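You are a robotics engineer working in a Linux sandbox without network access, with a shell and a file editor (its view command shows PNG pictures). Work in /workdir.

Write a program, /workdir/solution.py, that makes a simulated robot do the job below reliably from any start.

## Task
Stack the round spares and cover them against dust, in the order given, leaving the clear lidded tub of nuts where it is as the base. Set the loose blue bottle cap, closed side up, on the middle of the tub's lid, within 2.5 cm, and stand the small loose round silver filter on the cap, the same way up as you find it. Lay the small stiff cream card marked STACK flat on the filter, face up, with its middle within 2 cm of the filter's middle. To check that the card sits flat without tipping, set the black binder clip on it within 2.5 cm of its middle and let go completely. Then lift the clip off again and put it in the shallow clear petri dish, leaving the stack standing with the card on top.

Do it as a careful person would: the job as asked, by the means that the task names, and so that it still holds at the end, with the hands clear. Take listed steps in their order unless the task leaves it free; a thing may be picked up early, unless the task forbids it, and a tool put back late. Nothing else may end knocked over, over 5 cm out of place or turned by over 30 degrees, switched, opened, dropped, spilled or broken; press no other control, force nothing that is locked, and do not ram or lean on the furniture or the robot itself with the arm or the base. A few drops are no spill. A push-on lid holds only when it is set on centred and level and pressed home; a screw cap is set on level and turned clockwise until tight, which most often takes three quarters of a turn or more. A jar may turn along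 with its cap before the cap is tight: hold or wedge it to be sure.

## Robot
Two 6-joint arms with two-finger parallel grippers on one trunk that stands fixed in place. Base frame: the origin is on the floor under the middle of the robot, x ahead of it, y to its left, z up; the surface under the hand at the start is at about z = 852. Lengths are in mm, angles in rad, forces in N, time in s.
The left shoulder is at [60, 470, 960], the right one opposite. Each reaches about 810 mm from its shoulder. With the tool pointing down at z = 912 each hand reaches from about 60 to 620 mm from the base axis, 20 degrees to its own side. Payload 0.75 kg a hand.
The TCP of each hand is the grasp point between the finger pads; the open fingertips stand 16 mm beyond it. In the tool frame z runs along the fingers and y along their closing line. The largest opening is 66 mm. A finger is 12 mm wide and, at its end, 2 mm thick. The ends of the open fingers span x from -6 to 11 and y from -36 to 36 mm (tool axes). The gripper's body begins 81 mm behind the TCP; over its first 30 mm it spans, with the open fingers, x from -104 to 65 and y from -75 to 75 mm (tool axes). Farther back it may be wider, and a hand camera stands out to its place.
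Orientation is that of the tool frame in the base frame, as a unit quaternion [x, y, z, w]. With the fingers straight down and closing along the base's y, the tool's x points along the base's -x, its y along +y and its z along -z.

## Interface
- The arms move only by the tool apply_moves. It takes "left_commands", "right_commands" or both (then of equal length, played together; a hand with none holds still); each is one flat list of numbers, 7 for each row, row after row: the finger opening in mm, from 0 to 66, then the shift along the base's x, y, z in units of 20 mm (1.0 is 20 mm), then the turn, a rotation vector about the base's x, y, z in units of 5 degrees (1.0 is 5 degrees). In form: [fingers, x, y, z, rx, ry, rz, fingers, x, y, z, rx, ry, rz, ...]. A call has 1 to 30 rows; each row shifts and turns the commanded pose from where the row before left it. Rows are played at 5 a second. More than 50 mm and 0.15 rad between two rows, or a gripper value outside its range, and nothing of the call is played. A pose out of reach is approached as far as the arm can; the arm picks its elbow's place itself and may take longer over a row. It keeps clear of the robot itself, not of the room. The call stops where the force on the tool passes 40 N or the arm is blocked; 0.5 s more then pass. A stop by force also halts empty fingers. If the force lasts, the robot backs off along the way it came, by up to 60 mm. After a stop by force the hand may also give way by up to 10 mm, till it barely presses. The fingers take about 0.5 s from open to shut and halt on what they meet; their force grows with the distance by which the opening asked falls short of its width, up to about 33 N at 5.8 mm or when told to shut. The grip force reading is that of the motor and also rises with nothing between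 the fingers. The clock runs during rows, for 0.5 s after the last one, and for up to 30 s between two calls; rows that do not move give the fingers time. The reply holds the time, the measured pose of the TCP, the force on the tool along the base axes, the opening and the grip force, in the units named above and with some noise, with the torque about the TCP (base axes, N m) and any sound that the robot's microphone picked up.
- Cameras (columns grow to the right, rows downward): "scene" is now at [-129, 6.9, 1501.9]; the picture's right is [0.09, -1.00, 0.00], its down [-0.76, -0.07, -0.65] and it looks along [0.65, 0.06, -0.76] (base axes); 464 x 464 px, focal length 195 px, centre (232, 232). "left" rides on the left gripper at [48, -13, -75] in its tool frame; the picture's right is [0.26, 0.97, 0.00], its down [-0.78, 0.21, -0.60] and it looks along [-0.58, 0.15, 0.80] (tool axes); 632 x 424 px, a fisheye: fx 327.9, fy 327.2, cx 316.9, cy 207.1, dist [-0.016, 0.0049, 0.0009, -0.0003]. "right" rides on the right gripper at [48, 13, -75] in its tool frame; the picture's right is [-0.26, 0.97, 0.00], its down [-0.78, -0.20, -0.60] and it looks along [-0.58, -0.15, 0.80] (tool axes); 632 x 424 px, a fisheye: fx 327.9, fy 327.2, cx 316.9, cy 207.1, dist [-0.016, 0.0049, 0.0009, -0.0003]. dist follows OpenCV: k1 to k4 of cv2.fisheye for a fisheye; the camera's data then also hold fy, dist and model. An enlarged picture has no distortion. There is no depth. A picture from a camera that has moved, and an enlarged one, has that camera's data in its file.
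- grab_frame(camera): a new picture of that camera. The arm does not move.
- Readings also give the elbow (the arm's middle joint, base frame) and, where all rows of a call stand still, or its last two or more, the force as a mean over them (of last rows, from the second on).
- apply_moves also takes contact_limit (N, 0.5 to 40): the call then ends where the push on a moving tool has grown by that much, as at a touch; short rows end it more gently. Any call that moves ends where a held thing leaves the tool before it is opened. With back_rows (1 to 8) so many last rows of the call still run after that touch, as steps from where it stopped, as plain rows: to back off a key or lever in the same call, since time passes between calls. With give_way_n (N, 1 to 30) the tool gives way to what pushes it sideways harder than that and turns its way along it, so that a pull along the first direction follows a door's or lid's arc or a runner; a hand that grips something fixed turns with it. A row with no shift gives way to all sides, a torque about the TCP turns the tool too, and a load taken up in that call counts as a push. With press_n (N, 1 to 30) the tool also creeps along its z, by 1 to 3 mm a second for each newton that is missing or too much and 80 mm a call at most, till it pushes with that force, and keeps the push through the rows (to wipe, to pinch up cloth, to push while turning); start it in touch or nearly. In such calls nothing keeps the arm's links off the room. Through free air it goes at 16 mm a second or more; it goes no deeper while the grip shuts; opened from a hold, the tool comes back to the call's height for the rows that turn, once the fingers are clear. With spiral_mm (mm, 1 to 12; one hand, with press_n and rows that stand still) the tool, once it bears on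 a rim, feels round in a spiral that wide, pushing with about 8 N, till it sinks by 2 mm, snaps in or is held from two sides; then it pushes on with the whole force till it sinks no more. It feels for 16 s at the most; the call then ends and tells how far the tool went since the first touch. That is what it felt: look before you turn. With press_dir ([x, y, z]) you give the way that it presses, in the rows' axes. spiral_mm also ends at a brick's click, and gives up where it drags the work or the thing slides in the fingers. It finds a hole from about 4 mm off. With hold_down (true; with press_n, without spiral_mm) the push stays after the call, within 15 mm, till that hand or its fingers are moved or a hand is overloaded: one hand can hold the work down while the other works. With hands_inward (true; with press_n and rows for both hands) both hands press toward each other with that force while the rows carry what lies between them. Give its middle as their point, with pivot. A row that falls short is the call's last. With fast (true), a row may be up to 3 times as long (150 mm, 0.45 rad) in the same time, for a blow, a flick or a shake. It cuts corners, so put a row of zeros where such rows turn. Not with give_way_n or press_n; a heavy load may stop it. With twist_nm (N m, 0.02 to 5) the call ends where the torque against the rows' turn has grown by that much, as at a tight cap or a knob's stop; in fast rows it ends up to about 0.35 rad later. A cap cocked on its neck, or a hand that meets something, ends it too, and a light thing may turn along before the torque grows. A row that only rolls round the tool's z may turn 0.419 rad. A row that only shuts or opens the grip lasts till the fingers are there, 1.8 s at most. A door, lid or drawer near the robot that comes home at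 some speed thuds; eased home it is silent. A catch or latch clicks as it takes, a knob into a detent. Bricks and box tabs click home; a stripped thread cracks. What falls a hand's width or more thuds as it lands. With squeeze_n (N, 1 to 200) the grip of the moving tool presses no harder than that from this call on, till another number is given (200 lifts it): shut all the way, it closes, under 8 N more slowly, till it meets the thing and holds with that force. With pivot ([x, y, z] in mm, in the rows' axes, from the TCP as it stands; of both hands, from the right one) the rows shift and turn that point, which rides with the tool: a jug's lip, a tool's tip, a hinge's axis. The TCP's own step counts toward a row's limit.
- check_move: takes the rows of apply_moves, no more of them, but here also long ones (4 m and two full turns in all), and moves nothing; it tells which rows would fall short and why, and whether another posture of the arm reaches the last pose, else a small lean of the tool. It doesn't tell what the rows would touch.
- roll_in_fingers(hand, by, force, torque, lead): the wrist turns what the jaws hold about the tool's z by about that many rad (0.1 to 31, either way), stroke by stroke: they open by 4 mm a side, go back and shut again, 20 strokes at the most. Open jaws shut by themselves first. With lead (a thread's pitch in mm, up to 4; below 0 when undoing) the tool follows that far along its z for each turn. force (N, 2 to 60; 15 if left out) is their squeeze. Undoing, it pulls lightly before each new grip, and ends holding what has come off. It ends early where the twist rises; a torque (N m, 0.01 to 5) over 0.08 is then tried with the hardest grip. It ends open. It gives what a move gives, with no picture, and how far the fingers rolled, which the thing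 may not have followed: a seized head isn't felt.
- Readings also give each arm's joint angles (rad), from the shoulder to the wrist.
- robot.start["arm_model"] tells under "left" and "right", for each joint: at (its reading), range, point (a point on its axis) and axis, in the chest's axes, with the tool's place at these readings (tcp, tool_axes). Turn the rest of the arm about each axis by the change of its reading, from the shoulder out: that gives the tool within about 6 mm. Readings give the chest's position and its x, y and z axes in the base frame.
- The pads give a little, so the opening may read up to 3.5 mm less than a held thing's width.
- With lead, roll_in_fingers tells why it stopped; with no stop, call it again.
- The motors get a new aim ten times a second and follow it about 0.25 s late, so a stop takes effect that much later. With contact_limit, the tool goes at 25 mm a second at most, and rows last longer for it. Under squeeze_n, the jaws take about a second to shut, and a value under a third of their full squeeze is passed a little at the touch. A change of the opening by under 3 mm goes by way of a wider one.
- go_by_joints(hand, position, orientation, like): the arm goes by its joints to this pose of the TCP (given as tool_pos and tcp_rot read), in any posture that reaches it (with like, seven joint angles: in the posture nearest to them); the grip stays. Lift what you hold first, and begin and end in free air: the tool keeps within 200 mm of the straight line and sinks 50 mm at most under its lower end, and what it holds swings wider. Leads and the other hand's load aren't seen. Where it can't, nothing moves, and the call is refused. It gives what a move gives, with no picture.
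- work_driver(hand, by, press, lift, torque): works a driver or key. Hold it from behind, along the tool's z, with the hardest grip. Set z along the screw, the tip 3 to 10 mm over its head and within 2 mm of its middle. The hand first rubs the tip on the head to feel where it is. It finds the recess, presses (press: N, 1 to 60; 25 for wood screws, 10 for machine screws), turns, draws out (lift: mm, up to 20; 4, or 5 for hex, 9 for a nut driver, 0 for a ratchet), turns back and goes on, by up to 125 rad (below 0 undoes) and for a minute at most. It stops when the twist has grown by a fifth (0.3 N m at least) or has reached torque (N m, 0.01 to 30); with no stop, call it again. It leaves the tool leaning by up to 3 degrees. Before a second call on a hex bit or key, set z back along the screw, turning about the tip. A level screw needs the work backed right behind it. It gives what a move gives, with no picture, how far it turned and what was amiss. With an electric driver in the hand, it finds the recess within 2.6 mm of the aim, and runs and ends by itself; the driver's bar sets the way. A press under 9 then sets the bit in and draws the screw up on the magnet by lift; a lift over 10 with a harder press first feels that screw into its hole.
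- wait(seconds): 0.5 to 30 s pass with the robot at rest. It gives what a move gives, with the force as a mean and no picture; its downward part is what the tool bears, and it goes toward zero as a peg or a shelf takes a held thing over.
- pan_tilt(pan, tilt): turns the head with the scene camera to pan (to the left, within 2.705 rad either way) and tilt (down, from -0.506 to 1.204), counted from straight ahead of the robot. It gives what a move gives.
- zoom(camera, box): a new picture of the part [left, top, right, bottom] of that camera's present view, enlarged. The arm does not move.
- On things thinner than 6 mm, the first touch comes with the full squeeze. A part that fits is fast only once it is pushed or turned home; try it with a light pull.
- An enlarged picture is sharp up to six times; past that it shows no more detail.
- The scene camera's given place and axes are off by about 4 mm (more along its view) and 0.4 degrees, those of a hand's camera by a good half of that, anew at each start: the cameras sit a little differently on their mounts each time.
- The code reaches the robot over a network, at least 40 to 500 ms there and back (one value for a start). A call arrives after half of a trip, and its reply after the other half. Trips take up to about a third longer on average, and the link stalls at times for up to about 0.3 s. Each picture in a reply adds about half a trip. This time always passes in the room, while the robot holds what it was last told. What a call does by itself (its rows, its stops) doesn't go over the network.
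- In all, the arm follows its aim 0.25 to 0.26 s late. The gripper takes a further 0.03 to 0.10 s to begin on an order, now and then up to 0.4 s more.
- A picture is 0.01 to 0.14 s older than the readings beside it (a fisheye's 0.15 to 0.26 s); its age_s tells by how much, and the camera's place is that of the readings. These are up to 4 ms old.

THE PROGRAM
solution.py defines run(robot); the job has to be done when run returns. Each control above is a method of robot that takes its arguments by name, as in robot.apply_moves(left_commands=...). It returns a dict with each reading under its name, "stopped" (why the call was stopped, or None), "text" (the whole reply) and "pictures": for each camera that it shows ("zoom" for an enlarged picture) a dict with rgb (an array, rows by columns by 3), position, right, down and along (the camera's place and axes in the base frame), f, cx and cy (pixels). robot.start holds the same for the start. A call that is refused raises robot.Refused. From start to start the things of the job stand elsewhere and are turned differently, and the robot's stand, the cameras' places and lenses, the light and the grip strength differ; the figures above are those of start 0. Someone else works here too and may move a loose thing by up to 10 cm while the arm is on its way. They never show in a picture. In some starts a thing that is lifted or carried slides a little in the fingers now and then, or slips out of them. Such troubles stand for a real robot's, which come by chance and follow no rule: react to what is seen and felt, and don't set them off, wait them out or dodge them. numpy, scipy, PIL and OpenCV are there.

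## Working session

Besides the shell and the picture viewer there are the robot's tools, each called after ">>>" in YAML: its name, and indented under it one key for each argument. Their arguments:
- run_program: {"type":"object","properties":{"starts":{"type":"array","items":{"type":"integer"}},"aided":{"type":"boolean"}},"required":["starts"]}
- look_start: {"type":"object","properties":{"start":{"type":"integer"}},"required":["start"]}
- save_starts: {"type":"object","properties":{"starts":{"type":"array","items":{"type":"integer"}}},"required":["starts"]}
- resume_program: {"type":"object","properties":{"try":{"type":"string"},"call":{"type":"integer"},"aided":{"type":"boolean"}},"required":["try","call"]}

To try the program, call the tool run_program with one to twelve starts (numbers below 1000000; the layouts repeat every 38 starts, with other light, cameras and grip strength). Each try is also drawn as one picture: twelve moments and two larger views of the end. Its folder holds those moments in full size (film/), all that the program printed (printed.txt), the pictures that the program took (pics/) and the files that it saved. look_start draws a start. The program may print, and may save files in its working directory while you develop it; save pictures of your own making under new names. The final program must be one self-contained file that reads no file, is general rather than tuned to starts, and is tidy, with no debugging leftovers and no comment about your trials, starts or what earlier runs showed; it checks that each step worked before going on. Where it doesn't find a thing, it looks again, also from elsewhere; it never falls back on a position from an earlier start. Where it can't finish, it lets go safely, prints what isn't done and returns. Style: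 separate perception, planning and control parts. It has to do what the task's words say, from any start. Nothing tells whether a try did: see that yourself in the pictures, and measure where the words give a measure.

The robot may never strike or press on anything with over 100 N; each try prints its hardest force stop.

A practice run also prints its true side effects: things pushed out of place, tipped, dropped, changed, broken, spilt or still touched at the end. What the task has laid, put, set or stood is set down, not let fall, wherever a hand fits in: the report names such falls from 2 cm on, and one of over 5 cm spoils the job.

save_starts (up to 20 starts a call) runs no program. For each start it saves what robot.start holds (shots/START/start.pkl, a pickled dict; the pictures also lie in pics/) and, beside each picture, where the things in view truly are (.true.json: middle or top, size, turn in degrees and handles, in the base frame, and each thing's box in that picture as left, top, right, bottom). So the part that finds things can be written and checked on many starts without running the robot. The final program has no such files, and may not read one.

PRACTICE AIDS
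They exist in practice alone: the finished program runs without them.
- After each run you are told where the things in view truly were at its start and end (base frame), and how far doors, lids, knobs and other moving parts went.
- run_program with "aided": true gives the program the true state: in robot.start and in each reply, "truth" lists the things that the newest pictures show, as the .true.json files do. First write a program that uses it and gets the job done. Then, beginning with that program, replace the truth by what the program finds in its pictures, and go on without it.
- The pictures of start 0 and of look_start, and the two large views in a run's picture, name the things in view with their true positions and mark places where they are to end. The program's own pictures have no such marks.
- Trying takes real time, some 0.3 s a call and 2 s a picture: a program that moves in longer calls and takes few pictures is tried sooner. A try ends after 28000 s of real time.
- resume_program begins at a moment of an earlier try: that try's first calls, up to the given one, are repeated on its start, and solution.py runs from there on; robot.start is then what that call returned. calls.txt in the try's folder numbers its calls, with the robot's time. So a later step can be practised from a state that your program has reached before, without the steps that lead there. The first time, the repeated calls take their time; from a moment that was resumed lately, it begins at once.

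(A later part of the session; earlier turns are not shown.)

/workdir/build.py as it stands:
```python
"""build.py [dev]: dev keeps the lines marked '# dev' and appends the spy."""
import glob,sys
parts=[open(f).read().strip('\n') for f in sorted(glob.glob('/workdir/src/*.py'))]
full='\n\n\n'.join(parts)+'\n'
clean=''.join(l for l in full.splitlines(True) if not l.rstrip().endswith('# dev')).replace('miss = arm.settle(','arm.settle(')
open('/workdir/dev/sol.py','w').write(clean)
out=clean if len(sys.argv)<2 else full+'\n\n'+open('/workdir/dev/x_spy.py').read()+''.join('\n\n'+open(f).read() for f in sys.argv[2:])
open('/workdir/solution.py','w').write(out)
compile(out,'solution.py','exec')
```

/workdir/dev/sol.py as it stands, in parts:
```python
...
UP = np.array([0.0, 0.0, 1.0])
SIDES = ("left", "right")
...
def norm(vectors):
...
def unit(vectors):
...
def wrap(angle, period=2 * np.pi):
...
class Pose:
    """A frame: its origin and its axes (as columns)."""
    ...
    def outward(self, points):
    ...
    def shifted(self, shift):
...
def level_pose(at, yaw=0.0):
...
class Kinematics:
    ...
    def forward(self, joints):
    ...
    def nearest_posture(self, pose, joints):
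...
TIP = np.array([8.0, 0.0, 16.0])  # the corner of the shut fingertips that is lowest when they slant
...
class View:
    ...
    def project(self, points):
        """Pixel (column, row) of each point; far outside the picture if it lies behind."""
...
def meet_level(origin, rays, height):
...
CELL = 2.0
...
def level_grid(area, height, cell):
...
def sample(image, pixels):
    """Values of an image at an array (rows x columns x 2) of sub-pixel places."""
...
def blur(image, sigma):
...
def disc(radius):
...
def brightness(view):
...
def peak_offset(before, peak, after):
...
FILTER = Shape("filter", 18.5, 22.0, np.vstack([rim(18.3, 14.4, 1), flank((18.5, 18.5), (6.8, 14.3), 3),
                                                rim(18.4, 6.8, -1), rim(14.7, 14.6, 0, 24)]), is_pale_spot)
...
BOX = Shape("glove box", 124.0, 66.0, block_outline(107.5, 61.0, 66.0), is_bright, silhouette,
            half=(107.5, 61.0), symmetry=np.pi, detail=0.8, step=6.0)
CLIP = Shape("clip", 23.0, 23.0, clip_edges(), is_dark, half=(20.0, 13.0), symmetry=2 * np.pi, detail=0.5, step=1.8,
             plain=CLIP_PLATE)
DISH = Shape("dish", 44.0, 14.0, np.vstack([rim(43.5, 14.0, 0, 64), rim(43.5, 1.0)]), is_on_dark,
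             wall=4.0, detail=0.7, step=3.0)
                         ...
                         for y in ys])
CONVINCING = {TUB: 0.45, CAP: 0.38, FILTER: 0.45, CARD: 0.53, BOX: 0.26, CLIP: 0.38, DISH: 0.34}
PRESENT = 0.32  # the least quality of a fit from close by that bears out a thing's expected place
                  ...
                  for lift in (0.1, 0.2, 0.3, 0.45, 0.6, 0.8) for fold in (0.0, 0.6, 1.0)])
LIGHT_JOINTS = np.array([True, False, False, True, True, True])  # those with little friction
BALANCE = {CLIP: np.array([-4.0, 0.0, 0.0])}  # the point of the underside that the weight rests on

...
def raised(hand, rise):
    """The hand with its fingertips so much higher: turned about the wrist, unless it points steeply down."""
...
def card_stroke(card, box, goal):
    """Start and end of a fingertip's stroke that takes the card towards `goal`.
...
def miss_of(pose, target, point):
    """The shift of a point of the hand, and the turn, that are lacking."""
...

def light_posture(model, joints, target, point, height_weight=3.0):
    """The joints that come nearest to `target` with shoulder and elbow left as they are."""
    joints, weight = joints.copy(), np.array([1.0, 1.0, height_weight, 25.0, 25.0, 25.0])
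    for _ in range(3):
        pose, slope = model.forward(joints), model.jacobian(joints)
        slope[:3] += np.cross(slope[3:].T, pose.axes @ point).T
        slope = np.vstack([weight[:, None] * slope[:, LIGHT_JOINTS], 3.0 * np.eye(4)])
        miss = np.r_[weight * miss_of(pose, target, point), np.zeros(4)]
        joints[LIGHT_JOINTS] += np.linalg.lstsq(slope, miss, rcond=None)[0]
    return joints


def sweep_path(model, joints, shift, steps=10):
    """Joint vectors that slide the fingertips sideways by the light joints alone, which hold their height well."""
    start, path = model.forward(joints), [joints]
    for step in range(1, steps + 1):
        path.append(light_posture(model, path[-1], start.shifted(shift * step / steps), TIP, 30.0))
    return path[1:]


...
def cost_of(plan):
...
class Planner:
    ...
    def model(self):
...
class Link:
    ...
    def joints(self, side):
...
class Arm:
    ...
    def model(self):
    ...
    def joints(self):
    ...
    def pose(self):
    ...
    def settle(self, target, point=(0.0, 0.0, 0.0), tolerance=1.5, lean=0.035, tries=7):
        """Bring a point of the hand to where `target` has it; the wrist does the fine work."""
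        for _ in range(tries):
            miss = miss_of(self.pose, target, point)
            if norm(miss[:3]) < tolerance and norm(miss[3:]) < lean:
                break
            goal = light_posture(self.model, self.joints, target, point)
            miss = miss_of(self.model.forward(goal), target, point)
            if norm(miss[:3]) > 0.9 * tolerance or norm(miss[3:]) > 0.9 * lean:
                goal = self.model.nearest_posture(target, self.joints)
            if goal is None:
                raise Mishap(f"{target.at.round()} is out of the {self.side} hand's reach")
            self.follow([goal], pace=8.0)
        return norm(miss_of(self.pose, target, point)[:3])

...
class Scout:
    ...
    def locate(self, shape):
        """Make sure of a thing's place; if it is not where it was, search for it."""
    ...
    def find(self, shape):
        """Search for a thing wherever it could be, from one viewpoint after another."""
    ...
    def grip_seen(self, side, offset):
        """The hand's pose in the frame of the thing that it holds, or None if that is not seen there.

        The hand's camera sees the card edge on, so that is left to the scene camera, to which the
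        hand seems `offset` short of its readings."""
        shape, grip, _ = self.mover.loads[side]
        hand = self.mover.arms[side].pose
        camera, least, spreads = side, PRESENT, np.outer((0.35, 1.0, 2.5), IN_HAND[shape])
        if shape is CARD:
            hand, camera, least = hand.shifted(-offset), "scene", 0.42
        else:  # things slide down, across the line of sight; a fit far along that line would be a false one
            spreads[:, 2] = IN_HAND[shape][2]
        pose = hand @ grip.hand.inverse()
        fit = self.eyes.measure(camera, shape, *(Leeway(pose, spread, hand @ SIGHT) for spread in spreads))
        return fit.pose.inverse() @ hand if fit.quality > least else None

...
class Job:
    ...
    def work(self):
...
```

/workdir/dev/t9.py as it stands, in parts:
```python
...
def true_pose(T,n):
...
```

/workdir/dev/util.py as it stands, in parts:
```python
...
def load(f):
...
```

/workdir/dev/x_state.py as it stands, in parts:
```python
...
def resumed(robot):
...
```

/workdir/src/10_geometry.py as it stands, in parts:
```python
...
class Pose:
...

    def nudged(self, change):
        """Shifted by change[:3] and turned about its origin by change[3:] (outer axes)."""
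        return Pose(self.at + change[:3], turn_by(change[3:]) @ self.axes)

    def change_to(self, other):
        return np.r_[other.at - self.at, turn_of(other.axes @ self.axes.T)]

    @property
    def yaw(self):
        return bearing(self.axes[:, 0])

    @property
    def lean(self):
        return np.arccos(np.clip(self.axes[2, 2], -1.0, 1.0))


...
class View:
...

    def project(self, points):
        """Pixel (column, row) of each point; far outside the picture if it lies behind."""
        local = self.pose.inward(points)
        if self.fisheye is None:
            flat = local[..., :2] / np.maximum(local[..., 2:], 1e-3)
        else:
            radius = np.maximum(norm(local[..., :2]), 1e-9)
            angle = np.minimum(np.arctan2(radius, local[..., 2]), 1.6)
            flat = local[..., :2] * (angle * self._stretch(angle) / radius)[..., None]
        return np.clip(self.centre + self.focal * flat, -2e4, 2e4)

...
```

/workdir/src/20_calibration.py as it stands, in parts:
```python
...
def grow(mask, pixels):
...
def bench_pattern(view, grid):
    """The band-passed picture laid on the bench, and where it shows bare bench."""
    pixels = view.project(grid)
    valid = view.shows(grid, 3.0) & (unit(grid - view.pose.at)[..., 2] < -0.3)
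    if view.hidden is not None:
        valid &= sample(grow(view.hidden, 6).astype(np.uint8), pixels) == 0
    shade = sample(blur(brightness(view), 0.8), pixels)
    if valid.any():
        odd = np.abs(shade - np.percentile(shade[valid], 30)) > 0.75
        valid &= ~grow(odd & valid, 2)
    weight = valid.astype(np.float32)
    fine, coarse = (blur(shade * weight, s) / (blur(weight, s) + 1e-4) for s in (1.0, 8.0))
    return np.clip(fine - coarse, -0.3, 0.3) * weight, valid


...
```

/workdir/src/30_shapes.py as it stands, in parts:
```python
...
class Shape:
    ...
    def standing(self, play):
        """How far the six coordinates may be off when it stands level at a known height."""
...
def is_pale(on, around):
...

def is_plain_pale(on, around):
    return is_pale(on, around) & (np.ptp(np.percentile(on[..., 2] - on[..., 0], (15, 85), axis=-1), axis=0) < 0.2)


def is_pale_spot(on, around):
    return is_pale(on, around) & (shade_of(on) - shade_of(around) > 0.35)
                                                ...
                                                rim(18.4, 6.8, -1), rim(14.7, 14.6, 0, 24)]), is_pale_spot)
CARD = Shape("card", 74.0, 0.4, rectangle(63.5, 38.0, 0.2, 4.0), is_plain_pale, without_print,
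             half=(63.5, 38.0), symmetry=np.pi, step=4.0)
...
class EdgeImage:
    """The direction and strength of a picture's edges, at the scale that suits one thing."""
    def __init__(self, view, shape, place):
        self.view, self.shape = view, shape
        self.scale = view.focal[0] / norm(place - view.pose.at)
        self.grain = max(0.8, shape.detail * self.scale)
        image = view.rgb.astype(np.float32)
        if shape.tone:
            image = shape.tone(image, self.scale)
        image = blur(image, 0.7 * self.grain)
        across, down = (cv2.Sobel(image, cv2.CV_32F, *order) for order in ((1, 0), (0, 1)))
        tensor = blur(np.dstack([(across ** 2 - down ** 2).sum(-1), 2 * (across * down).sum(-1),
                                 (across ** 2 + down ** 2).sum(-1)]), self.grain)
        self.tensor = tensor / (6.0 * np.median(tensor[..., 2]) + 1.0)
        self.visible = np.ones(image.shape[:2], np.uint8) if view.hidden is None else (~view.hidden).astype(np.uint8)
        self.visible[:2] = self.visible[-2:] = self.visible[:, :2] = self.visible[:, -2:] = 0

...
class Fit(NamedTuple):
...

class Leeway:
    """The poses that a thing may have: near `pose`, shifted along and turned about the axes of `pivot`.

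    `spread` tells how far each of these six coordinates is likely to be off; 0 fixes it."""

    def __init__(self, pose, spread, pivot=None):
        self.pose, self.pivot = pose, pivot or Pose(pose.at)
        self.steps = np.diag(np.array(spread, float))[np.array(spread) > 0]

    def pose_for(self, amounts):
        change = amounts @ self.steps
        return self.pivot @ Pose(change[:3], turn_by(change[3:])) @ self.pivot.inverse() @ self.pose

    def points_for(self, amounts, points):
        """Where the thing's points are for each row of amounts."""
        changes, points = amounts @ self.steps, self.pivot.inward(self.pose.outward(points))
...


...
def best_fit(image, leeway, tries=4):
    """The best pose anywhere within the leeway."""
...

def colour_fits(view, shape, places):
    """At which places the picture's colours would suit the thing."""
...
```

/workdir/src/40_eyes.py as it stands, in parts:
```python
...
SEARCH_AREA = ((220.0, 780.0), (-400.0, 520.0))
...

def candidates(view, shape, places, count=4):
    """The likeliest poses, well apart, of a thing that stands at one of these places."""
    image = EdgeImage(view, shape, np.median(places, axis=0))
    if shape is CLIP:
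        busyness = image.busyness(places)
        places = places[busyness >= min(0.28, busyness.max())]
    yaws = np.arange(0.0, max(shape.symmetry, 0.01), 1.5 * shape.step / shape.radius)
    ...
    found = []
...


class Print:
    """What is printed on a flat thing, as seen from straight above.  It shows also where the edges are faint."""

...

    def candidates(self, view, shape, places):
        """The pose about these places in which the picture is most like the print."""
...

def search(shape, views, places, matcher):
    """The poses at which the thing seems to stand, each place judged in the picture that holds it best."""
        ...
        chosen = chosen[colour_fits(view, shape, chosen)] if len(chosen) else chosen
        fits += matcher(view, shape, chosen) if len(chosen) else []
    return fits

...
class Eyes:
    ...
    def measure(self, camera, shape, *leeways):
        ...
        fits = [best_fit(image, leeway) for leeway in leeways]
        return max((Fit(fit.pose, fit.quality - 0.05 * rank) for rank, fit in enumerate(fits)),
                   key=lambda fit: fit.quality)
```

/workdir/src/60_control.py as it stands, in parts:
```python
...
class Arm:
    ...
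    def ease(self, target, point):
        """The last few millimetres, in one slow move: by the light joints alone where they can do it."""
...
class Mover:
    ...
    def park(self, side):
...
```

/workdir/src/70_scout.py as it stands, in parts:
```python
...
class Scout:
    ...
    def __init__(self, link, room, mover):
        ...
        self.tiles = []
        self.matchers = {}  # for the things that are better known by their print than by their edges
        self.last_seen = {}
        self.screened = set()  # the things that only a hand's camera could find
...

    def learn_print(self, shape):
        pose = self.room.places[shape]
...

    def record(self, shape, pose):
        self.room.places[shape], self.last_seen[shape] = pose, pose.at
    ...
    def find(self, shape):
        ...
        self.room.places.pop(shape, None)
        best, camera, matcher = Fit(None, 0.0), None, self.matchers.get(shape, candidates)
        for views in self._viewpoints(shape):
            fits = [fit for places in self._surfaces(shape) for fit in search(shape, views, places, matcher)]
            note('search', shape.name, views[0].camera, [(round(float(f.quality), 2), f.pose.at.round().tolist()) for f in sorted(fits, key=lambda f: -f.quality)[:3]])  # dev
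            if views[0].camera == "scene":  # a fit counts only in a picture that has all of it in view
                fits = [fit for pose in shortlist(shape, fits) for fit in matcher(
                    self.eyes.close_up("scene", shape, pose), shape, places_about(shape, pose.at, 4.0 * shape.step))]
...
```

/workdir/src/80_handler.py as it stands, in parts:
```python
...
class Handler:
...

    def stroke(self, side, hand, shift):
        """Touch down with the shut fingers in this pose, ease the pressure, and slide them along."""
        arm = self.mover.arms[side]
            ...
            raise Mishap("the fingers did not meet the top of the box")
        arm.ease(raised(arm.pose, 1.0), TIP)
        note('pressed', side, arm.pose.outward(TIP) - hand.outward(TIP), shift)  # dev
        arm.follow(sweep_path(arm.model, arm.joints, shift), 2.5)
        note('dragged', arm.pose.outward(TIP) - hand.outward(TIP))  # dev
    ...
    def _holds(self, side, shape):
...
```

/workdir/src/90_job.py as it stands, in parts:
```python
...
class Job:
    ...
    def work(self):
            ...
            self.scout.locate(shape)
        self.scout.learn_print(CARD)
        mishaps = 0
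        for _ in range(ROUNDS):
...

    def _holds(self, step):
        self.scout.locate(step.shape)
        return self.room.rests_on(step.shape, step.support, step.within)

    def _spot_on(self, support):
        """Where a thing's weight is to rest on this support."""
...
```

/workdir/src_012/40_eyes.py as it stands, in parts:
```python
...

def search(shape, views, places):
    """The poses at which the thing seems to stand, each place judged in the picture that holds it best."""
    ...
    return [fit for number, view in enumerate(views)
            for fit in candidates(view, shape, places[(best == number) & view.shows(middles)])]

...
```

View /workdir/view/a.png

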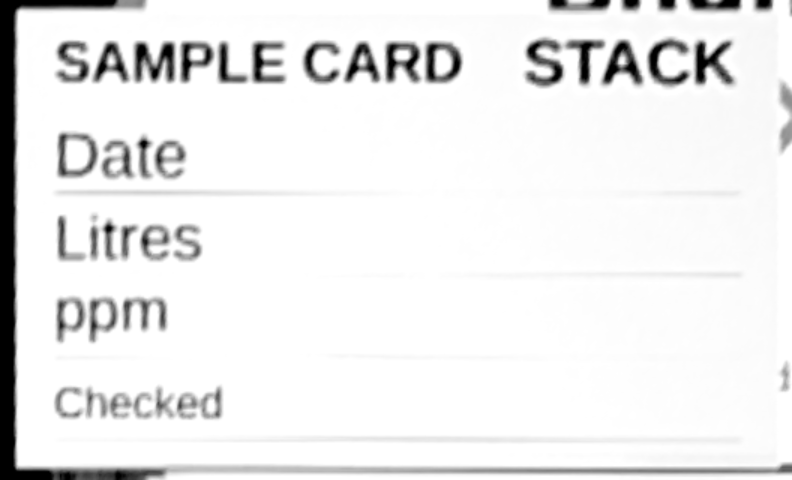

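```bash
cd /workdir; python3 - <<'E'
p='src/40_eyes.py'; s=open(p).read()
a=s.index('class Print:'); b=s.index('def search(')
s=s[:a]+s[b:]
s=s.replace('''def candidates(view, shape, places, count=4):
    """The likeliest poses, well apart, of a thing that stands at one of these places."""
''','''def candidates(view, shape, places, count=4):
    """The likeliest poses, well apart, of a thing that stands at one of these places."""
    if shape is CARD:
        middle = places.mean(0)
        return [read_card(view, level_pose(middle), norm(places - middle).max(), np.radians(np.arange(0, 360, 2.5)))]
''')
s=s.replace('def search(shape, views, places, matcher):','def search(shape, views, places):').replace('fits += matcher(view, shape, chosen)','fits += candidates(view, shape, chosen)')
s=s.replace('''        return max((Fit(fit.pose, fit.quality - 0.05 * rank) for rank, fit in enumerate(fits)),
                   key=lambda fit: fit.quality)''','''        fit = best_of(Fit(fit.pose, fit.quality - 0.05 * rank) for rank, fit in enumerate(fits))
        if shape is CARD and camera == "scene" and fit.quality < 0.6:  # glare can wipe out its edges
            return best_of([fit, read_card(image.view, pose, 12.0, np.radians(np.arange(-12.0, 12.5)))])
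        return fit''')
open(p,'w').write(s)

p='src/30_shapes.py'; s=open(p).read()
s=s.replace('''def is_plain_pale(on, around):
    return is_pale(on, around) & (np.ptp(np.percentile(on[..., 2] - on[..., 0], (15, 85), axis=-1), axis=0) < 0.2)


''','').replace('is_plain_pale, without_print','is_bright, without_print')
s=s.replace('''class Leeway:''','''def best_of(fits):
    return max(fits, key=lambda fit: fit.quality)


class Leeway:''')
s=s.replace('''def colour_fits(''','''CARD_WORDS = (  # "SAMPLE CARD", "STACK" and four headings: their spans along and across the card, and their darkness
    ((-57.0, -18.0), (26.0, 33.0), 0.43), ((-15.5, 11.0), (26.0, 33.0), 0.43), ((21.5, 56.5), (25.5, 33.5), 0.42),
    ((-56.5, -35.0), (10.5, 17.0), 0.3), ((-56.5, -32.0), (-3.5, 3.0), 0.27), ((-57.0, -38.0), (-15.5, -9.5), 0.3),
    ((-57.0, -29.0), (-30.0, -25.0), 0.23))


def without_rules(ink):
    """Ink that is laid out along a sheet, without the long lines that any sheet or ledge has."""
    return ink - cv2.blur(ink, (1, 25), borderType=cv2.BORDER_REPLICATE)


def card_print(grid):
    def within(values, span):
        return np.clip(np.minimum(values - span[0], span[1] - values) / 3.0 + 0.5, 0.0, 1.0)

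    return without_rules(sum(darkness * within(grid[..., 0], along) * within(grid[..., 1], across)
                             for along, across, darkness in CARD_WORDS).astype(np.float32))


def read_card(view, frame, reach, yaws):
    """The card's pose in the plane of this frame, within `reach` of it, by the words that are printed on it."""
    scale = view.focal[0] / norm(frame.at - view.pose.at)
    ink = cv2.morphologyEx(brightness(view), cv2.MORPH_BLACKHAT, disc(1.5 * scale))
    ink = blur(np.minimum(ink, 1.0) * ~view.hidden, 1.2 * scale)
    inner, outer = (level_grid([(3.0 - half - rim, half + rim - 2.0) for half in CARD.half], 0.0, CELL)
                    for rim in (0.0, reach + 2.0 * CELL))
    words, fits = card_print(inner), []
    own = np.sum(words ** 2)
    for yaw in yaws:
        turned = frame @ level_pose(np.zeros(3), yaw)
        seen = without_rules(sample(ink, view.project(turned.outward(outer))))
        energy = cv2.matchTemplate(seen ** 2, np.ones_like(words), cv2.TM_CCORR)
        scores = cv2.matchTemplate(seen, words, cv2.TM_CCORR) / np.sqrt(own * np.maximum(energy, 0.1 * own))
        i, j = 1 + np.array(np.unravel_index(scores[1:-1, 1:-1].argmax(), scores[1:-1, 1:-1].shape))
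        fine = np.clip([peak_offset(*scores[i - 1:i + 2, j]), peak_offset(*scores[i, j - 1:j + 2]), 0.0], -0.5, 0.5)
        fits.append(Fit(turned @ Pose(outer[i, j] - inner[0, 0] + CELL * fine), scores[i, j]))
    return best_of(fits)


def colour_fits(''')
open(p,'w').write(s)

p='src/70_scout.py'; s=open(p).read()
s=s.replace('''        self.matchers = {}  # for the things that are better known by their print than by their edges
''','')
a=s.index('    def learn_print'); b=s.index('    def record(')
s=s[:a]+s[b:]
s=s.replace('best, camera, matcher = Fit(None, 0.0), None, self.matchers.get(shape, candidates)','best, camera = Fit(None, 0.0), None')
s=s.replace('search(shape, views, places, matcher)','search(shape, views, places)').replace('for fit in matcher(','for fit in candidates(')
open(p,'w').write(s)
p='src/90_job.py'; s=open(p).read()
s=s.replace('''        self.scout.learn_print(CARD)
''','')
open(p,'w').write(s)
E
python3 build.py dev; cd dev; cat > t60.py <<'E'
from t9 import *
from multiprocessing import Pool
S=pickle.load(open('surveys.pkl','rb'))
def one(k):
    n,tiles,T,b=S[k]; tp=true_pose(T,'card'); t0=time.time()
    G=level_grid(SEARCH_AREA,b+66,CARD.step).reshape(-1,3)
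    F=sorted(search(CARD,tiles,G),key=lambda f:-f.quality); t=time.time()-t0
    ok=lambda f: norm((f.pose.at-tp.at)[:2])<16 and abs(wrap(f.pose.yaw-tp.yaw))<.3
    good=[f for f in F if ok(f)]; bad=[f for f in F if not ok(f)]
    v=min(tiles,key=lambda v:np.abs(v.project(tp.at)-v.size/2).max())
    e=best_fit(EdgeImage(v,CARD,tp.at),Leeway(good[0].pose,CARD.standing(3.5)))
    low=read_card(v,level_pose(meet_level(v.pose.at,unit(good[0].pose.at-v.pose.at),b)),20.,tp.yaw+np.radians([-2,0,2]))
    return n,good[0].quality,bad[0].quality if bad else 0,t,e.quality,*(e.pose.at-good[0].pose.at)[:2],np.degrees(wrap(e.pose.yaw-good[0].pose.yaw)),low.quality
with Pool(2) as P: R=np.array(P.map(one,range(len(S))))
print('lowest true',R[np.argsort(R[:,1])[:6],:2].tolist()); print('highest false',R[np.argsort(-R[:,2])[:6]][:,[0,2]].round(2).tolist())
print('median',np.median(R,0)); g=R[R[:,4]>.65]; print(len(g),'edge-print',g[:,5:8].mean(0),g[:,5:8].std(0),'wrong level',R[:,8].max(),'time',R[:,3].max()); print(R[np.argsort(R[:,4])[:6]])
E
python3 t60.py
```

```text
multiprocessing.pool.RemoteTraceback: 
"""
Traceback (most recent call last):
  File "/workdir/dev/t60.py", line 7, in one
    F=sorted(search(CARD,tiles,G),key=lambda f:-f.quality); t=time.time()-t0
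             ~~~~~~^^^^^^^^^^^^^^
  File "/workdir/dev/sol.py", line 936, in search
    fits += candidates(view, shape, chosen) if len(chosen) else []
            ~~~~~~~~~~^^^^^^^^^^^^^^^^^^^^^
  File "/workdir/dev/sol.py", line 909, in candidates
    return [read_card(view, level_pose(middle), norm(places - middle).max(), np.radians(np.arange(0, 360, 2.5)))]
            ~~~~~~~~~^^^^^^^^^^^^^^^^^^^^^^^^^^^^^^^^^^^^^^^^^^^^^^^^^^^^^^^^^^^^^^^^^^^^^^^^^^^^^^^^^^^^^^^^^^^
  File "/workdir/dev/sol.py", line 864, in read_card
    ink = blur(np.minimum(ink, 1.0) * ~view.hidden, 1.2 * scale)
                                      ^^^^^^^^^^^^
TypeError: bad operand type for unary ~: 'NoneType'
"""

The above exception was the direct cause of the following exception:

Traceback (most recent call last):
  File "/workdir/dev/t60.py", line 14, in <module>
    with Pool(2) as P: R=np.array(P.map(one,range(len(S))))
                                  ~~~~~^^^^^^^^^^^^^^^^^^^
TypeError: bad operand type for unary ~: 'NoneType'
```

```bash
cd /workdir; python3 - <<'E'
p='src/10_geometry.py'; s=open(p).read()
s=s.replace('''    def project(self, points):
        """Pixel''','''    @property
    def visible(self):
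        return np.ones(self.rgb.shape[:2], bool) if self.hidden is None else ~self.hidden

    def project(self, points):
        """Pixel''')
open(p,'w').write(s)
p='src/20_calibration.py'; s=open(p).read()
s=s.replace('''    if view.hidden is not None:
        valid &= sample(grow(view.hidden, 6).astype(np.uint8), pixels) == 0
''','''    valid &= sample(grow(~view.visible, 6).astype(np.uint8), pixels) == 0
''')
open(p,'w').write(s)
p='src/30_shapes.py'; s=open(p).read()
s=s.replace("self.visible = np.ones(image.shape[:2], np.uint8) if view.hidden is None else (~view.hidden).astype(np.uint8)","self.visible = view.visible.astype(np.uint8)").replace('* ~view.hidden','* view.visible')
open(p,'w').write(s)
E
python3 build.py dev; cd dev; python3 t60.py
```

```text
lowest true [[53.0, 0.776519775390625], [44.0, 0.7824273705482483], [37.0, 0.7876828908920288], [45.0, 0.7892153859138489], [50.0, 0.7896847128868103], [35.0, 0.7980045676231384]]
highest false [[56.0, 0.49], [6.0, 0.48], [37.0, 0.47], [18.0, 0.47], [46.0, 0.46], [43.0, 0.45]]
median [35.    0.83  0.39  3.56  0.78  0.07 -0.21  0.15  0.48]
56 edge-print [ 0.08 -0.22  0.1 ] [0.19 0.16 0.24] wrong level 0.5086365342140198 time 4.965428829193115
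[[71.    0.84  0.41  4.78  0.39 -0.54 -0.18 -0.29  0.49]
 [65.    0.84  0.4   3.36  0.56  0.06 -0.14 -0.13  0.47]
 [28.    0.82  0.36  3.07  0.57  0.08  0.06  0.44  0.46]
 [76.    0.8   0.38  3.65  0.58  0.02  0.14 -0.06  0.46]
 [31.    0.83  0.45  3.49  0.6  -0.06 -0.31  0.53  0.48]
 [ 4.    0.85  0.42  3.9   0.6  -0.06 -0.08  0.16  0.47]]
```

```bash
cd /workdir; python3 - <<'E'
p='src/40_eyes.py'; s=open(p).read()
s=s.replace("CARD: 0.53","CARD: 0.64")
open(p,'w').write(s)
p='src/70_scout.py'; s=open(p).read()
s=s.replace('"scene", 0.42','"scene", 0.5')
open(p,'w').write(s)
p='src/50_planning.py'; s=open(p).read()
s=s.replace('''LIGHT_JOINTS = np.array([True, False, False, True, True, True])  # those with little friction
''','''LIGHT_JOINTS = [0, 3, 4, 5]  # those with little friction
BUT_ELBOW = [0, 1, 3, 4, 5]
''')
s=s.replace('''def light_posture(model, joints, target, point, height_weight=3.0):
    """The joints that come nearest to `target` with shoulder and elbow left as they are."""''','''def light_posture(model, joints, target, point, free=LIGHT_JOINTS, height_weight=3.0):
    """The posture that comes nearest to `target` if only the `free` joints move."""''')
s=s.replace('''slope[:, LIGHT_JOINTS], 3.0 * np.eye(4)])
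        miss = np.r_[weight * miss_of(pose, target, point), np.zeros(4)]
        joints[LIGHT_JOINTS] +=''','''slope[:, free], 3.0 * np.eye(len(free))])
        miss = np.r_[weight * miss_of(pose, target, point), np.zeros(len(free))]
        joints[free] +=''')
s=s.replace("start.shifted(shift * step / steps), TIP, 30.0))","start.shifted(shift * step / steps), TIP, height_weight=30.0))")
open(p,'w').write(s)
p='src/60_control.py'; s=open(p).read()
s=s.replace('''        """Bring a point of the hand to where `target` has it; the wrist does the fine work."""
        for _ in range(tries):
            miss = miss_of(self.pose, target, point)
            if norm(miss[:3]) < tolerance and norm(miss[3:]) < lean:
                break
            goal = light_posture(self.model, self.joints, target, point)
            miss = miss_of(self.model.forward(goal), target, point)
            if norm(miss[:3]) > 0.9 * tolerance or norm(miss[3:]) > 0.9 * lean:
                goal = self.model.nearest_posture(target, self.joints)
            if goal is None:
''','''        """Bring a point of the hand to where `target` has it, with as few of the stiff joints as will do."""
        def is_there(joints, share=1.0):
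            miss = miss_of(self.model.forward(joints), target, point)
            return norm(miss[:3]) < share * tolerance and norm(miss[3:]) < share * lean

        for _ in range(tries):
            if is_there(self.joints):
                break
            goals = (light_posture(self.model, self.joints, target, point, free) for free in (LIGHT_JOINTS, BUT_ELBOW))
            goal = next((goal for goal in goals if is_there(goal, 0.9)), self.model.nearest_posture(target, self.joints))
            if goal is None:
''')
open(p,'w').write(s)
E
python3 build.py dev; awk 'length>120' dev/sol.py; grep -n "settle" runs/028*/log.txt | awk '{print $NF}' | sort -n | awk '{a[NR]=$1} END{print a[int(NR/2)],a[int(NR*.9)],a[NR],NR}'; grep -v "search\|again" runs/028_start75/log.txt | grep -n "slid\|pressed\|dragged\|MISHAP\|relay\|plan card\|clip later" | cut -c1-260
```

```text
            goal = next((goal for goal in goals if is_there(goal, 0.9)), self.model.nearest_posture(target, self.joints))
0.93 1.43 2.47 124
47:[114 t222 v37] plan card 2.88
51:[120 t241 v40] MISHAP the card is not where it was
56:[128 t253 v45] plan card inf
57:[128 t253 v45] slide [(np.float64(4.3), array([-0., 55.,  0.])), (np.float64(inf), array([-61.,  -0.,   0.])), (np.float64(inf), array([  0., -85.,   0.])), (np.float64(inf), array([27.,  0.,  0.]))]
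59:[139 t286 v46] pressed right [4.91 0.19 4.72] [-0.15 61.    0.  ]
60:[141 t296 v46] dragged [ 4.02 62.38  6.07]
61:[149 t311 v49] TRUE slid ('card', ([389.0, -299.0, 918.0], -91.0, 0, [918.0, 918.0])) ('filter', ([490.0, 73.0, 1011.0], -160.0, 0, [1000.0, 1022.0]))
66:[152 t311 v52] plan card inf
67:[152 t311 v52] slide [(np.float64(4.2), array([-0., 49.,  0.])), (np.float64(inf), array([-61.,  -0.,   0.])), (np.float64(inf), array([  1., -91.,   0.])), (np.float64(inf), array([27.,  0.,  0.]))]
69:[162 t341 v53] pressed right [5.13 1.62 5.14] [-0.48 59.72  0.  ]
70:[164 t352 v53] dragged [ 4.77 61.11  6.61]
71:[172 t366 v56] TRUE slid ('card', ([389.0, -297.0, 918.0], -91.0, 0, [918.0, 918.0])) ('filter', ([490.0, 73.0, 1011.0], -160.0, 0, [1000.0, 1022.0]))
76:[175 t366 v59] plan card inf
77:[175 t366 v59] slide [(np.float64(4.1), array([-0., 47.,  0.])), (np.float64(inf), array([-61.,  -0.,   0.])), (np.float64(inf), array([  0., -93.,   0.])), (np.float64(inf), array([27.,  0.,  0.]))]
79:[185 t395 v60] pressed right [4.8  0.09 4.66] [-0.22 58.26  0.  ]
80:[187 t406 v60] dragged [ 4.3  57.06  5.89]
81:[195 t420 v63] TRUE slid ('card', ([389.0, -289.0, 918.0], -91.0, 0, [918.0, 918.0])) ('filter', ([490.0, 73.0, 1011.0], -160.0, 0, [1000.0, 1022.0]))
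86:[198 t420 v66] plan card inf
87:[198 t420 v66] slide [(np.float64(4.0), array([-0., 39.,  0.])), (np.float64(inf), array([-61.,  -0.,   0.])), (np.float64(inf), array([   1., -101.,    0.])), (np.float64(inf), array([27.,  0.,  0.]))]
89:[209 t450 v67] pressed right [5.13 1.4  4.48] [-0.28 50.06  0.  ]
90:[211 t459 v67] dragged [ 4.96 50.63  5.5 ]
91:[218 t472 v70] TRUE slid ('card', ([390.0, -287.0, 918.0], -91.0, 0, [918.0, 918.0])) ('filter', ([490.0, 73.0, 1011.0], -160.0, 0, [1000.0, 1022.0]))
96:[221 t472 v73] plan card inf
97:[221 t472 v73] slide [(np.float64(3.9), array([-0., 38.,  0.])), (np.float64(inf), array([-61.,  -1.,   0.])), (np.float64(inf), array([   1., -102.,    0.])), (np.float64(inf), array([27.,  0.,  0.]))]
99:[231 t501 v74] pressed right [5.89 2.22 4.4 ] [-0.54 48.96  0.  ]
100:[233 t510 v74] dragged [ 5.32 52.53  5.87]
101:[240 t523 v77] TRUE slid ('card', ([390.0, -282.0, 918.0], -90.0, 0, [918.0, 918.0])) ('filter', ([490.0, 73.0, 1011.0], -160.0, 0, [1000.0, 1022.0]))
106:[243 t523 v80] plan card inf
107:[243 t523 v80] slide [(np.float64(3.9), array([-0., 34.,  0.])), (np.float64(inf), array([-61.,  -1.,   0.])), (np.float64(inf), array([   2., -106.,    0.])), (np.float64(inf), array([27.,  0.,  0.]))]
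109:[253 t552 v81] pressed right [ 4.57 -0.65  4.47] [-0.64 44.63  0.  ]
110:[255 t560 v81] dragged [ 4.01 43.16  5.51]
111:[262 t572 v84] TRUE slid ('card', ([389.0, -276.0, 918.0], -90.0, 0, [918.0, 918.0])) ('filter', ([490.0, 73.0, 1011.0], -160.0, 0, [1000.0, 1022.0]))
116:[265 t572 v87] plan card inf
117:[265 t572 v87] slide [(np.float64(3.8), array([-0., 28.,  0.])), (np.float64(inf), array([-61.,  -1.,   0.])), (np.float64(inf), array([   1., -112.,    0.])), (np.float64(inf), array([27.,  0.,  0.]))]
119:[275 t600 v88] pressed right [4.97 0.94 4.38] [-0.48 38.83  0.  ]
120:[276 t607 v88] dragged [ 4.45 38.02  4.93]
121:[284 t618 v92] TRUE slid ('card', ([389.0, -249.0, 918.0], -88.0, 0, [918.0, 918.0])) ('filter', ([490.0, 73.0, 1011.0], -160.0, 0, [1000.0, 1022.0]))
126:[287 t618 v95] plan card 2.56
```

```bash
cd /workdir; cat > dev/t61.py <<'E'
import glob,re,sys,numpy as np
for f in sorted(glob.glob('/workdir/runs/%s*/log.txt'%sys.argv[1])):
    last=None; out=[]
    for l in open(f):
        m=re.search(r'(again|search) card.*?\[\(([\d.]+), \[(.*?)\]',l)
        if m:
            now=np.array(m[3].split(','),float)
            if out and out[-1][-1] is None and m[1]=='again': out[-1][-1]=(now-out[-1][0])[:2]
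            if m[1]=='again': last=now
        m=re.search(r'pressed (\w+) \[(.*?)\] \[(.*?)\]',l)
        if m: out.append([last,m[1],np.array(m[2].split(),float),np.array(m[3].split(),float),0,None])
        m=re.search(r'dragged \[(.*?)\]',l)
        if m: out[-1][4]=float(m[1].split()[2])
    for a,side,p,sh,z,d in out: print(f.split('/')[-2],side,a[:2],'shift',sh[:2].round(),'z %.1f -> %.1f'%(p[2],z),'moved',d)
E
python3 dev/t61.py '02[5-9]'
```

```text
028_start75 right [ 389. -307.] shift [-0. 61.] z 4.7 -> 6.1 moved [0. 7.]
028_start75 right [ 389. -300.] shift [-0. 60.] z 5.1 -> 6.6 moved [0. 1.]
028_start75 right [ 389. -299.] shift [-0. 58.] z 4.7 -> 5.9 moved [1. 9.]
028_start75 right [ 390. -290.] shift [-0. 50.] z 4.5 -> 5.5 moved [0. 2.]
028_start75 right [ 390. -288.] shift [-1. 49.] z 4.4 -> 5.9 moved [-1.  6.]
028_start75 right [ 389. -282.] shift [-1. 45.] z 4.5 -> 5.5 moved [0. 5.]
028_start75 right [ 389. -277.] shift [-0. 39.] z 4.4 -> 4.9 moved [ 1. 27.]
```

```bash
cd /workdir/dev; cat mkres.py; ls -t x*.py | head; cat $(ls -t x[0-9]*.py | head -1); sed -n 125,140p ../runs/028_start75/calls.txt | cut -c1-150
```

```text
from t9 import *
d=load('/workdir/runs/'+sys.argv[1]+'/views.pkl')
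open('x_state.py','w').write('ERRORS=%r\nPLACES=%r\n'%(d['errors'].tolist(),{k:(p.at.tolist(),float(p.yaw)) for k,p in d['places'].items()})+'''
def resumed(robot):
    pics={c:robot.grab_frame(camera=c)['pictures'][c] for c in ('scene','left','right')}
    start=dict(robot.wait(seconds=0.5)); start['pictures']=pics
    class R:
        def __getattr__(self,n): return start if n=='start' else getattr(robot,n)
    job=Job(R()); spy(job); c=job.link.calibration; c.errors=np.array(ERRORS); c.scene_pose=Link._pose(pics['scene'])
    for s in (TUB,CAP,FILTER,CARD,BOX,CLIP,DISH):
        if s.name in PLACES: job.scout.record(s,level_pose(*PLACES[s.name]))
    for a in job.mover.arms.values(): a.swing(a.joints)
    return job
def tp(job,s):
    job.scout.eyes.tile('scene',np.array([400,-250,900.]),200)
    t=true(job,s); return level_pose([t[0][0],t[0][1],918 if s is CARD else 852],D(t[1]))
''')
x9.py
x8.py
x_state.py
x7.py
x6.py
x_spy.py
x5.py
x4.py
x3.py
x_common.py
def run(robot):
    job=Job(robot); spy(job); left=job.mover.arms['left']; r=job.link
    def say(w): print(w,left.pose.at.round(),r.readings['left_force'],r.readings['left_ft_torque'],r.readings['left_joint angles'],r.readings['left_elbow'],r.readings['stopped'])
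    start=left.pose; say('start')
    left.straight(start.shifted([-15.0, 0.0, 0.0])); say('back')
    goal=Pose(np.array([start.at[0] - 15.0, 560.0, min(start.at[2], 1170.0)]), start.axes); a=left.pose
    for k in range(1,7):
        try: left.straight(a.nudged(a.change_to(goal)*k/6),8.0)
        except Mishap as m: pass
        say(k)
        if k in (3,6): r.picture('left')
    r.call('pan_tilt',pan=0.9,tilt=0.6); r.picture('scene')
125 254.2 s zoom
126 255.6 s zoom
127 256.0 s zoom
128 256.5 s zoom
129 258.6 s zoom
130 264.0 s apply_moves
131 269.9 s apply_moves
132 273.4 s apply_moves
133 275.2 s apply_moves
134 277.0 s apply_moves
135 278.8 s apply_moves
136 280.6 s apply_moves
137 282.4 s apply_moves
138 284.2 s apply_moves
139 285.8 s apply_moves
140 291.0 s apply_moves
```

```bash
cd /workdir; python3 - <<'E'
p='src/60_control.py'; s=open(p).read()
s=s.replace('''            goal = next((goal for goal in goals if is_there(goal, 0.9)), self.model.nearest_posture(target, self.joints))
''','''            exact = self.model.nearest_posture(target, self.joints)
            goal = next((goal for goal in goals if is_there(goal, 0.9)), exact)
''')
open(p,'w').write(s)
p='src/80_handler.py'; s=open(p).read()
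s=s.replace('''    def stroke(self, side, hand, shift):
        """Touch down with the shut fingers in this pose, ease the pressure, and slide them along."""''','''    def stroke(self, side, hand, shift, dip):
        """Touch down with the shut fingers in this pose, and slide them along, aiming `dip` lower as they go."""''')
s=s.replace('''        arm.ease(raised(arm.pose, 1.0), TIP)
''','')
s=s.replace("sweep_path(arm.model, arm.joints, shift), 2.5)","sweep_path(arm.model, arm.joints, shift - dip * UP), 2.5)")
open(p,'w').write(s)
E
cd dev; python3 mkres.py 028_start75; cat > x10.py <<'E'
def run(robot):
    job=resumed(robot); sc=job.scout; room=job.room
    for s in (CLIP,DISH): room.places.pop(s)
    sc.last_seen[CARD]=np.array([389,-307,918.]); room.places.pop(FILTER)
    sc.find(CARD); sc.find(BOX)
    for dip in (-2.,-1.,0.,1.5,3.):
      for way in (1,-1):
        card,box=room.places[CARD],room.places[BOX]
        start,end=card_stroke(card,box,card.shifted([0,way*35.,0]))
        if way<0: end=start+[0,-35.,0]
        plans={side:p.stroke(start,end) for side,p in job.mover.planners.items()}; side=min(SIDES,key=lambda s:cost_of(plans[s]))
        try: job.handler.stroke(side,plans[side].pose,end-start,dip)
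        except Mishap as m: print(m)
        job.mover.park(side); sc.find(CARD); sc.find(BOX)
        c2,b2=room.places[CARD],room.places[BOX]
        print('dip',dip,side,'stroke',(end-start).round(),'from',(start-card.at).round(),'card',(c2.at-card.at).round(1),round(np.degrees(c2.yaw-card.yaw)),'box',(b2.at-box.at).round(1))
E
cd ..; python3 build.py dev dev/x_state.py dev/x10.py
```

```text
(no output)
```

>>> resume_program:
  try: "028_start75"
  call: 129
  aided: true

```text
start 75: the program ran to its end; ended at 680 s after 164 calls; force stops 0; side effects: none; picture: runs/029_start75/film.png
truly, at the start (base frame, mm): cap middle [550.0, 200.0, 865.0], turned -90.0 degrees; tub lid middle [491.0, 71.0, 973.0], turned -7.0 degrees; spare filter middle [363.0, 318.0, 863.0], turned -114.0 degrees; sample card middle [370.0, -255.0, 918.0], turned -90.0 degrees; binder clip middle [392.0, -142.0, 858.0], turned -111.0 degrees; weighing dish top [346.0, 151.0, 856.0], turned -42.0 degrees; read key middle [243.0, 755.0, 1128.0], slid to -0.0 (shut 0.0, open 2.0); span key middle [244.0, 792.0, 1128.0], slid to -0.0 (shut 0.0, open 2.0); pump button middle [224.0, 697.0, 1042.0], slid to -0.0 (shut 0.0, open 2.0); print button middle [225.0, 792.0, 1042.0], slid to -0.0 (shut 0.0, open 2.0); analyser lid middle [280.0, 882.0, 1181.0], turned to 183.5 degrees (shut 0.0, open 184.0); printer flap middle [223.0, 745.0, 985.0], turned to 0.0 degrees (shut 0.0, open 80.0); right lid latch middle [248.0, 635.0, 978.0], turned to 90.0 degrees (shut 0.0, open 90.0); clip jaw middle [392.0, -143.0, 864.0], turned to -0.0 degrees (shut 0.0, open 35.0); power button middle [225.0, 763.0, 914.0], slid to -0.0 (shut 0.0, open 2.0); box of nitrile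 gloves middle [370.0, -320.0, 885.0], turned -90.0 degrees
truly, at the end (base frame, mm): cap middle [491.0, 71.0, 987.0], turned -85.0 degrees; tub lid middle [488.0, 74.0, 973.0], turned -7.0 degrees; spare filter middle [490.0, 73.0, 1011.0], turned -160.0 degrees; sample card middle [383.0, -244.0, 918.0], turned -87.0 degrees; binder clip middle [392.0, -142.0, 858.0], turned -111.0 degrees; weighing dish top [346.0, 151.0, 856.0], turned -42.0 degrees; left toolbox latch middle [532.0, -439.0, 991.0], turned to -0.0 degrees (shut 0.0, open 100.0); box of nitrile gloves middle [374.0, -309.0, 885.0], turned -88.0 degrees; right lid latch middle [248.0, 635.0, 978.0], turned to 90.0 degrees (shut 0.0, open 90.0); tube cap middle [588.0, 468.0, 953.0], turned -90.0 degrees; tube cap middle [588.0, 510.0, 953.0], turned -90.0 degrees; result slip middle [497.0, -340.0, 852.0], its own corners [[472.0, -260.0, 852.0], [472.0, -420.0, 852.0], [522.0, -420.0, 853.0], [522.0, -260.0, 852.0]], 100% lying open; mains adaptor middle [504.0, -486.0, 873.0], turned -90.0 degrees; petri dish middle [346.0, 151.0, 859.0], turned -42.0 degrees; printer roll middle [512.0, 500.0, 864.0], turned -90.0 degrees; printer flap middle [223.0, 745.0, 985.0], turned to 0.0 degrees (shut 0.0, open 80.0)
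truly, parts that move: read key slides from 0 (shut) to 2 (open) mm: -0 at the start, -0 to -0 on the way, -0 at the end; span key slides from 0 (shut) to 2 (open) mm: -0 at the start, -0 to -0 on the way, -0 at the end; pump button slides from 0 (shut) to 2 (open) mm: -0 at the start, -0 to -0 on the way, -0 at the end; print button slides from 0 (shut) to 2 (open) mm: -0 at the start, -0 to -0 on the way, -0 at the end; analyser lid turns from 0 (shut) to 184 (open) degrees: 183.5 at the start, 183.5 to 183.5 on the way, 183.5 at the end; printer flap turns from 0 (shut) to 80 (open) degrees: 0 at the start, 0 to 0 on the way, 0 at the end; right lid latch turns from 0 (shut) to 90 (open) degrees: 90 at the start, 90 to 90 on the way, 90 at the end; clip jaw turns from 0 (shut) to 35 (open) degrees: -0 at the start, -0 to -0 on the way, -0 at the end
dip -2.0 right stroke [ 0. 46.  0.] from [  0. -77.   0.] card [0.1 7.1 0. ] 0 box [0.  1.7 0. ]
dip -2.0 right stroke [  0. -35.   0.] from [ 0. 74.  0.] card [ -0.3 -18.3  -0. ] 0 box [ 0.3 -3.1  0. ]
dip -1.0 right stroke [ 0. 46.  0.] from [  0. -77.   0.] card [ 0.8 18.4  0. ] 2 box [0.6 2.8 0. ]
dip -1.0 right stroke [  0. -35.   0.] from [ 0. 74.  0.] card [ 0.1 -9.  -0. ] 0 box [-0.2 -1.6  0. ]
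dip 0.0 right stroke [ 0. 46.  0.] from [  0. -76.   0.] card [-0.9 17.   0. ] 0 box [0.6 2.2 0. ]
dip 0.0 right stroke [  0. -35.   0.] from [ 0. 56.  0.] card [-1.7 -5.2 -0. ] 0 box [-0. -0.  0.]
dip 1.5 right stroke [ 0. 46.  0.] from [  0. -76.   0.] card [-1.  31.8  0. ] 2 box [0.8 3.7 0. ]
dip 1.5 right stroke [  0. -35.   0.] from [ 0. 44.  0.] card [-1.8 -4.  -0. ] 0 box [-0.1 -0.3  0. ]
dip 3.0 right stroke [ 0. 46.  0.] from [  0. -77.   0.] card [ 0.8 29.4 -0. ] 0 box [1.4 6.8 0. ]
dip 3.0 right stroke [  0. -35.   0.] from [ 0. 25.  0.] card [-0.7 -5.8 -0. ] 2 box [-0.  -0.6  0. ]
```

```bash
cd /workdir; python3 - <<'E'
p='src/80_handler.py'; s=open(p).read()
s=s.replace('''    def stroke(self, side, hand, shift, dip):
        """Touch down with the shut fingers in this pose, and slide them along, aiming `dip` lower as they go."""''','''    def stroke(self, side, hand, shift):
        """Touch down with the shut fingers in this pose, and slide them along with a light pressure."""''')
s=s.replace("shift - dip * UP), 2.5)","shift - 1.7 * UP), 2.5)")
open(p,'w').write(s)
p='src/90_job.py'; s=open(p).read()
s=s.replace('''    def _holds(self, step):
        self.scout.locate(step.shape)
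''','''    def _holds(self, step):
        if step.support is CARD:
            self.scout.locate(CARD)
        self.scout.locate(step.shape)
''')
open(p,'w').write(s)
E
python3 build.py dev; cat tabulate.py | head -40
```

```text
import json,glob,os,pickle
starts=sorted(int(s) for s in os.listdir('shots'))
for s in starts:
    T={}
    for f in glob.glob(f'shots/{s}/pics/*.true.json'):
        for t in json.load(open(f))['things']: T[t['name']]=t
    d=pickle.load(open(f'shots/{s}/start.pkl','rb'))
    def g(n,yaw=False):
        t=T.get(n)
        if not t: return '-'.ljust(9)
        c=t.get('centre',t.get('top'))
        return ('%4d,%4d'%(c[0],c[1]))+((',%4d'%t['yaw']) if yaw else '')
    print('%2d'%s,'L',[int(x) for x in d['left_tool_pos']],'R',[int(x) for x in d['right_tool_pos']],'cap',g('cap'),'tub',g('tub lid'),'flt',g('spare filter'),'card',g('sample card',1),'clip',g('binder clip',1),'dish',g('weighing dish'), d['left_tcp_rot'])
```

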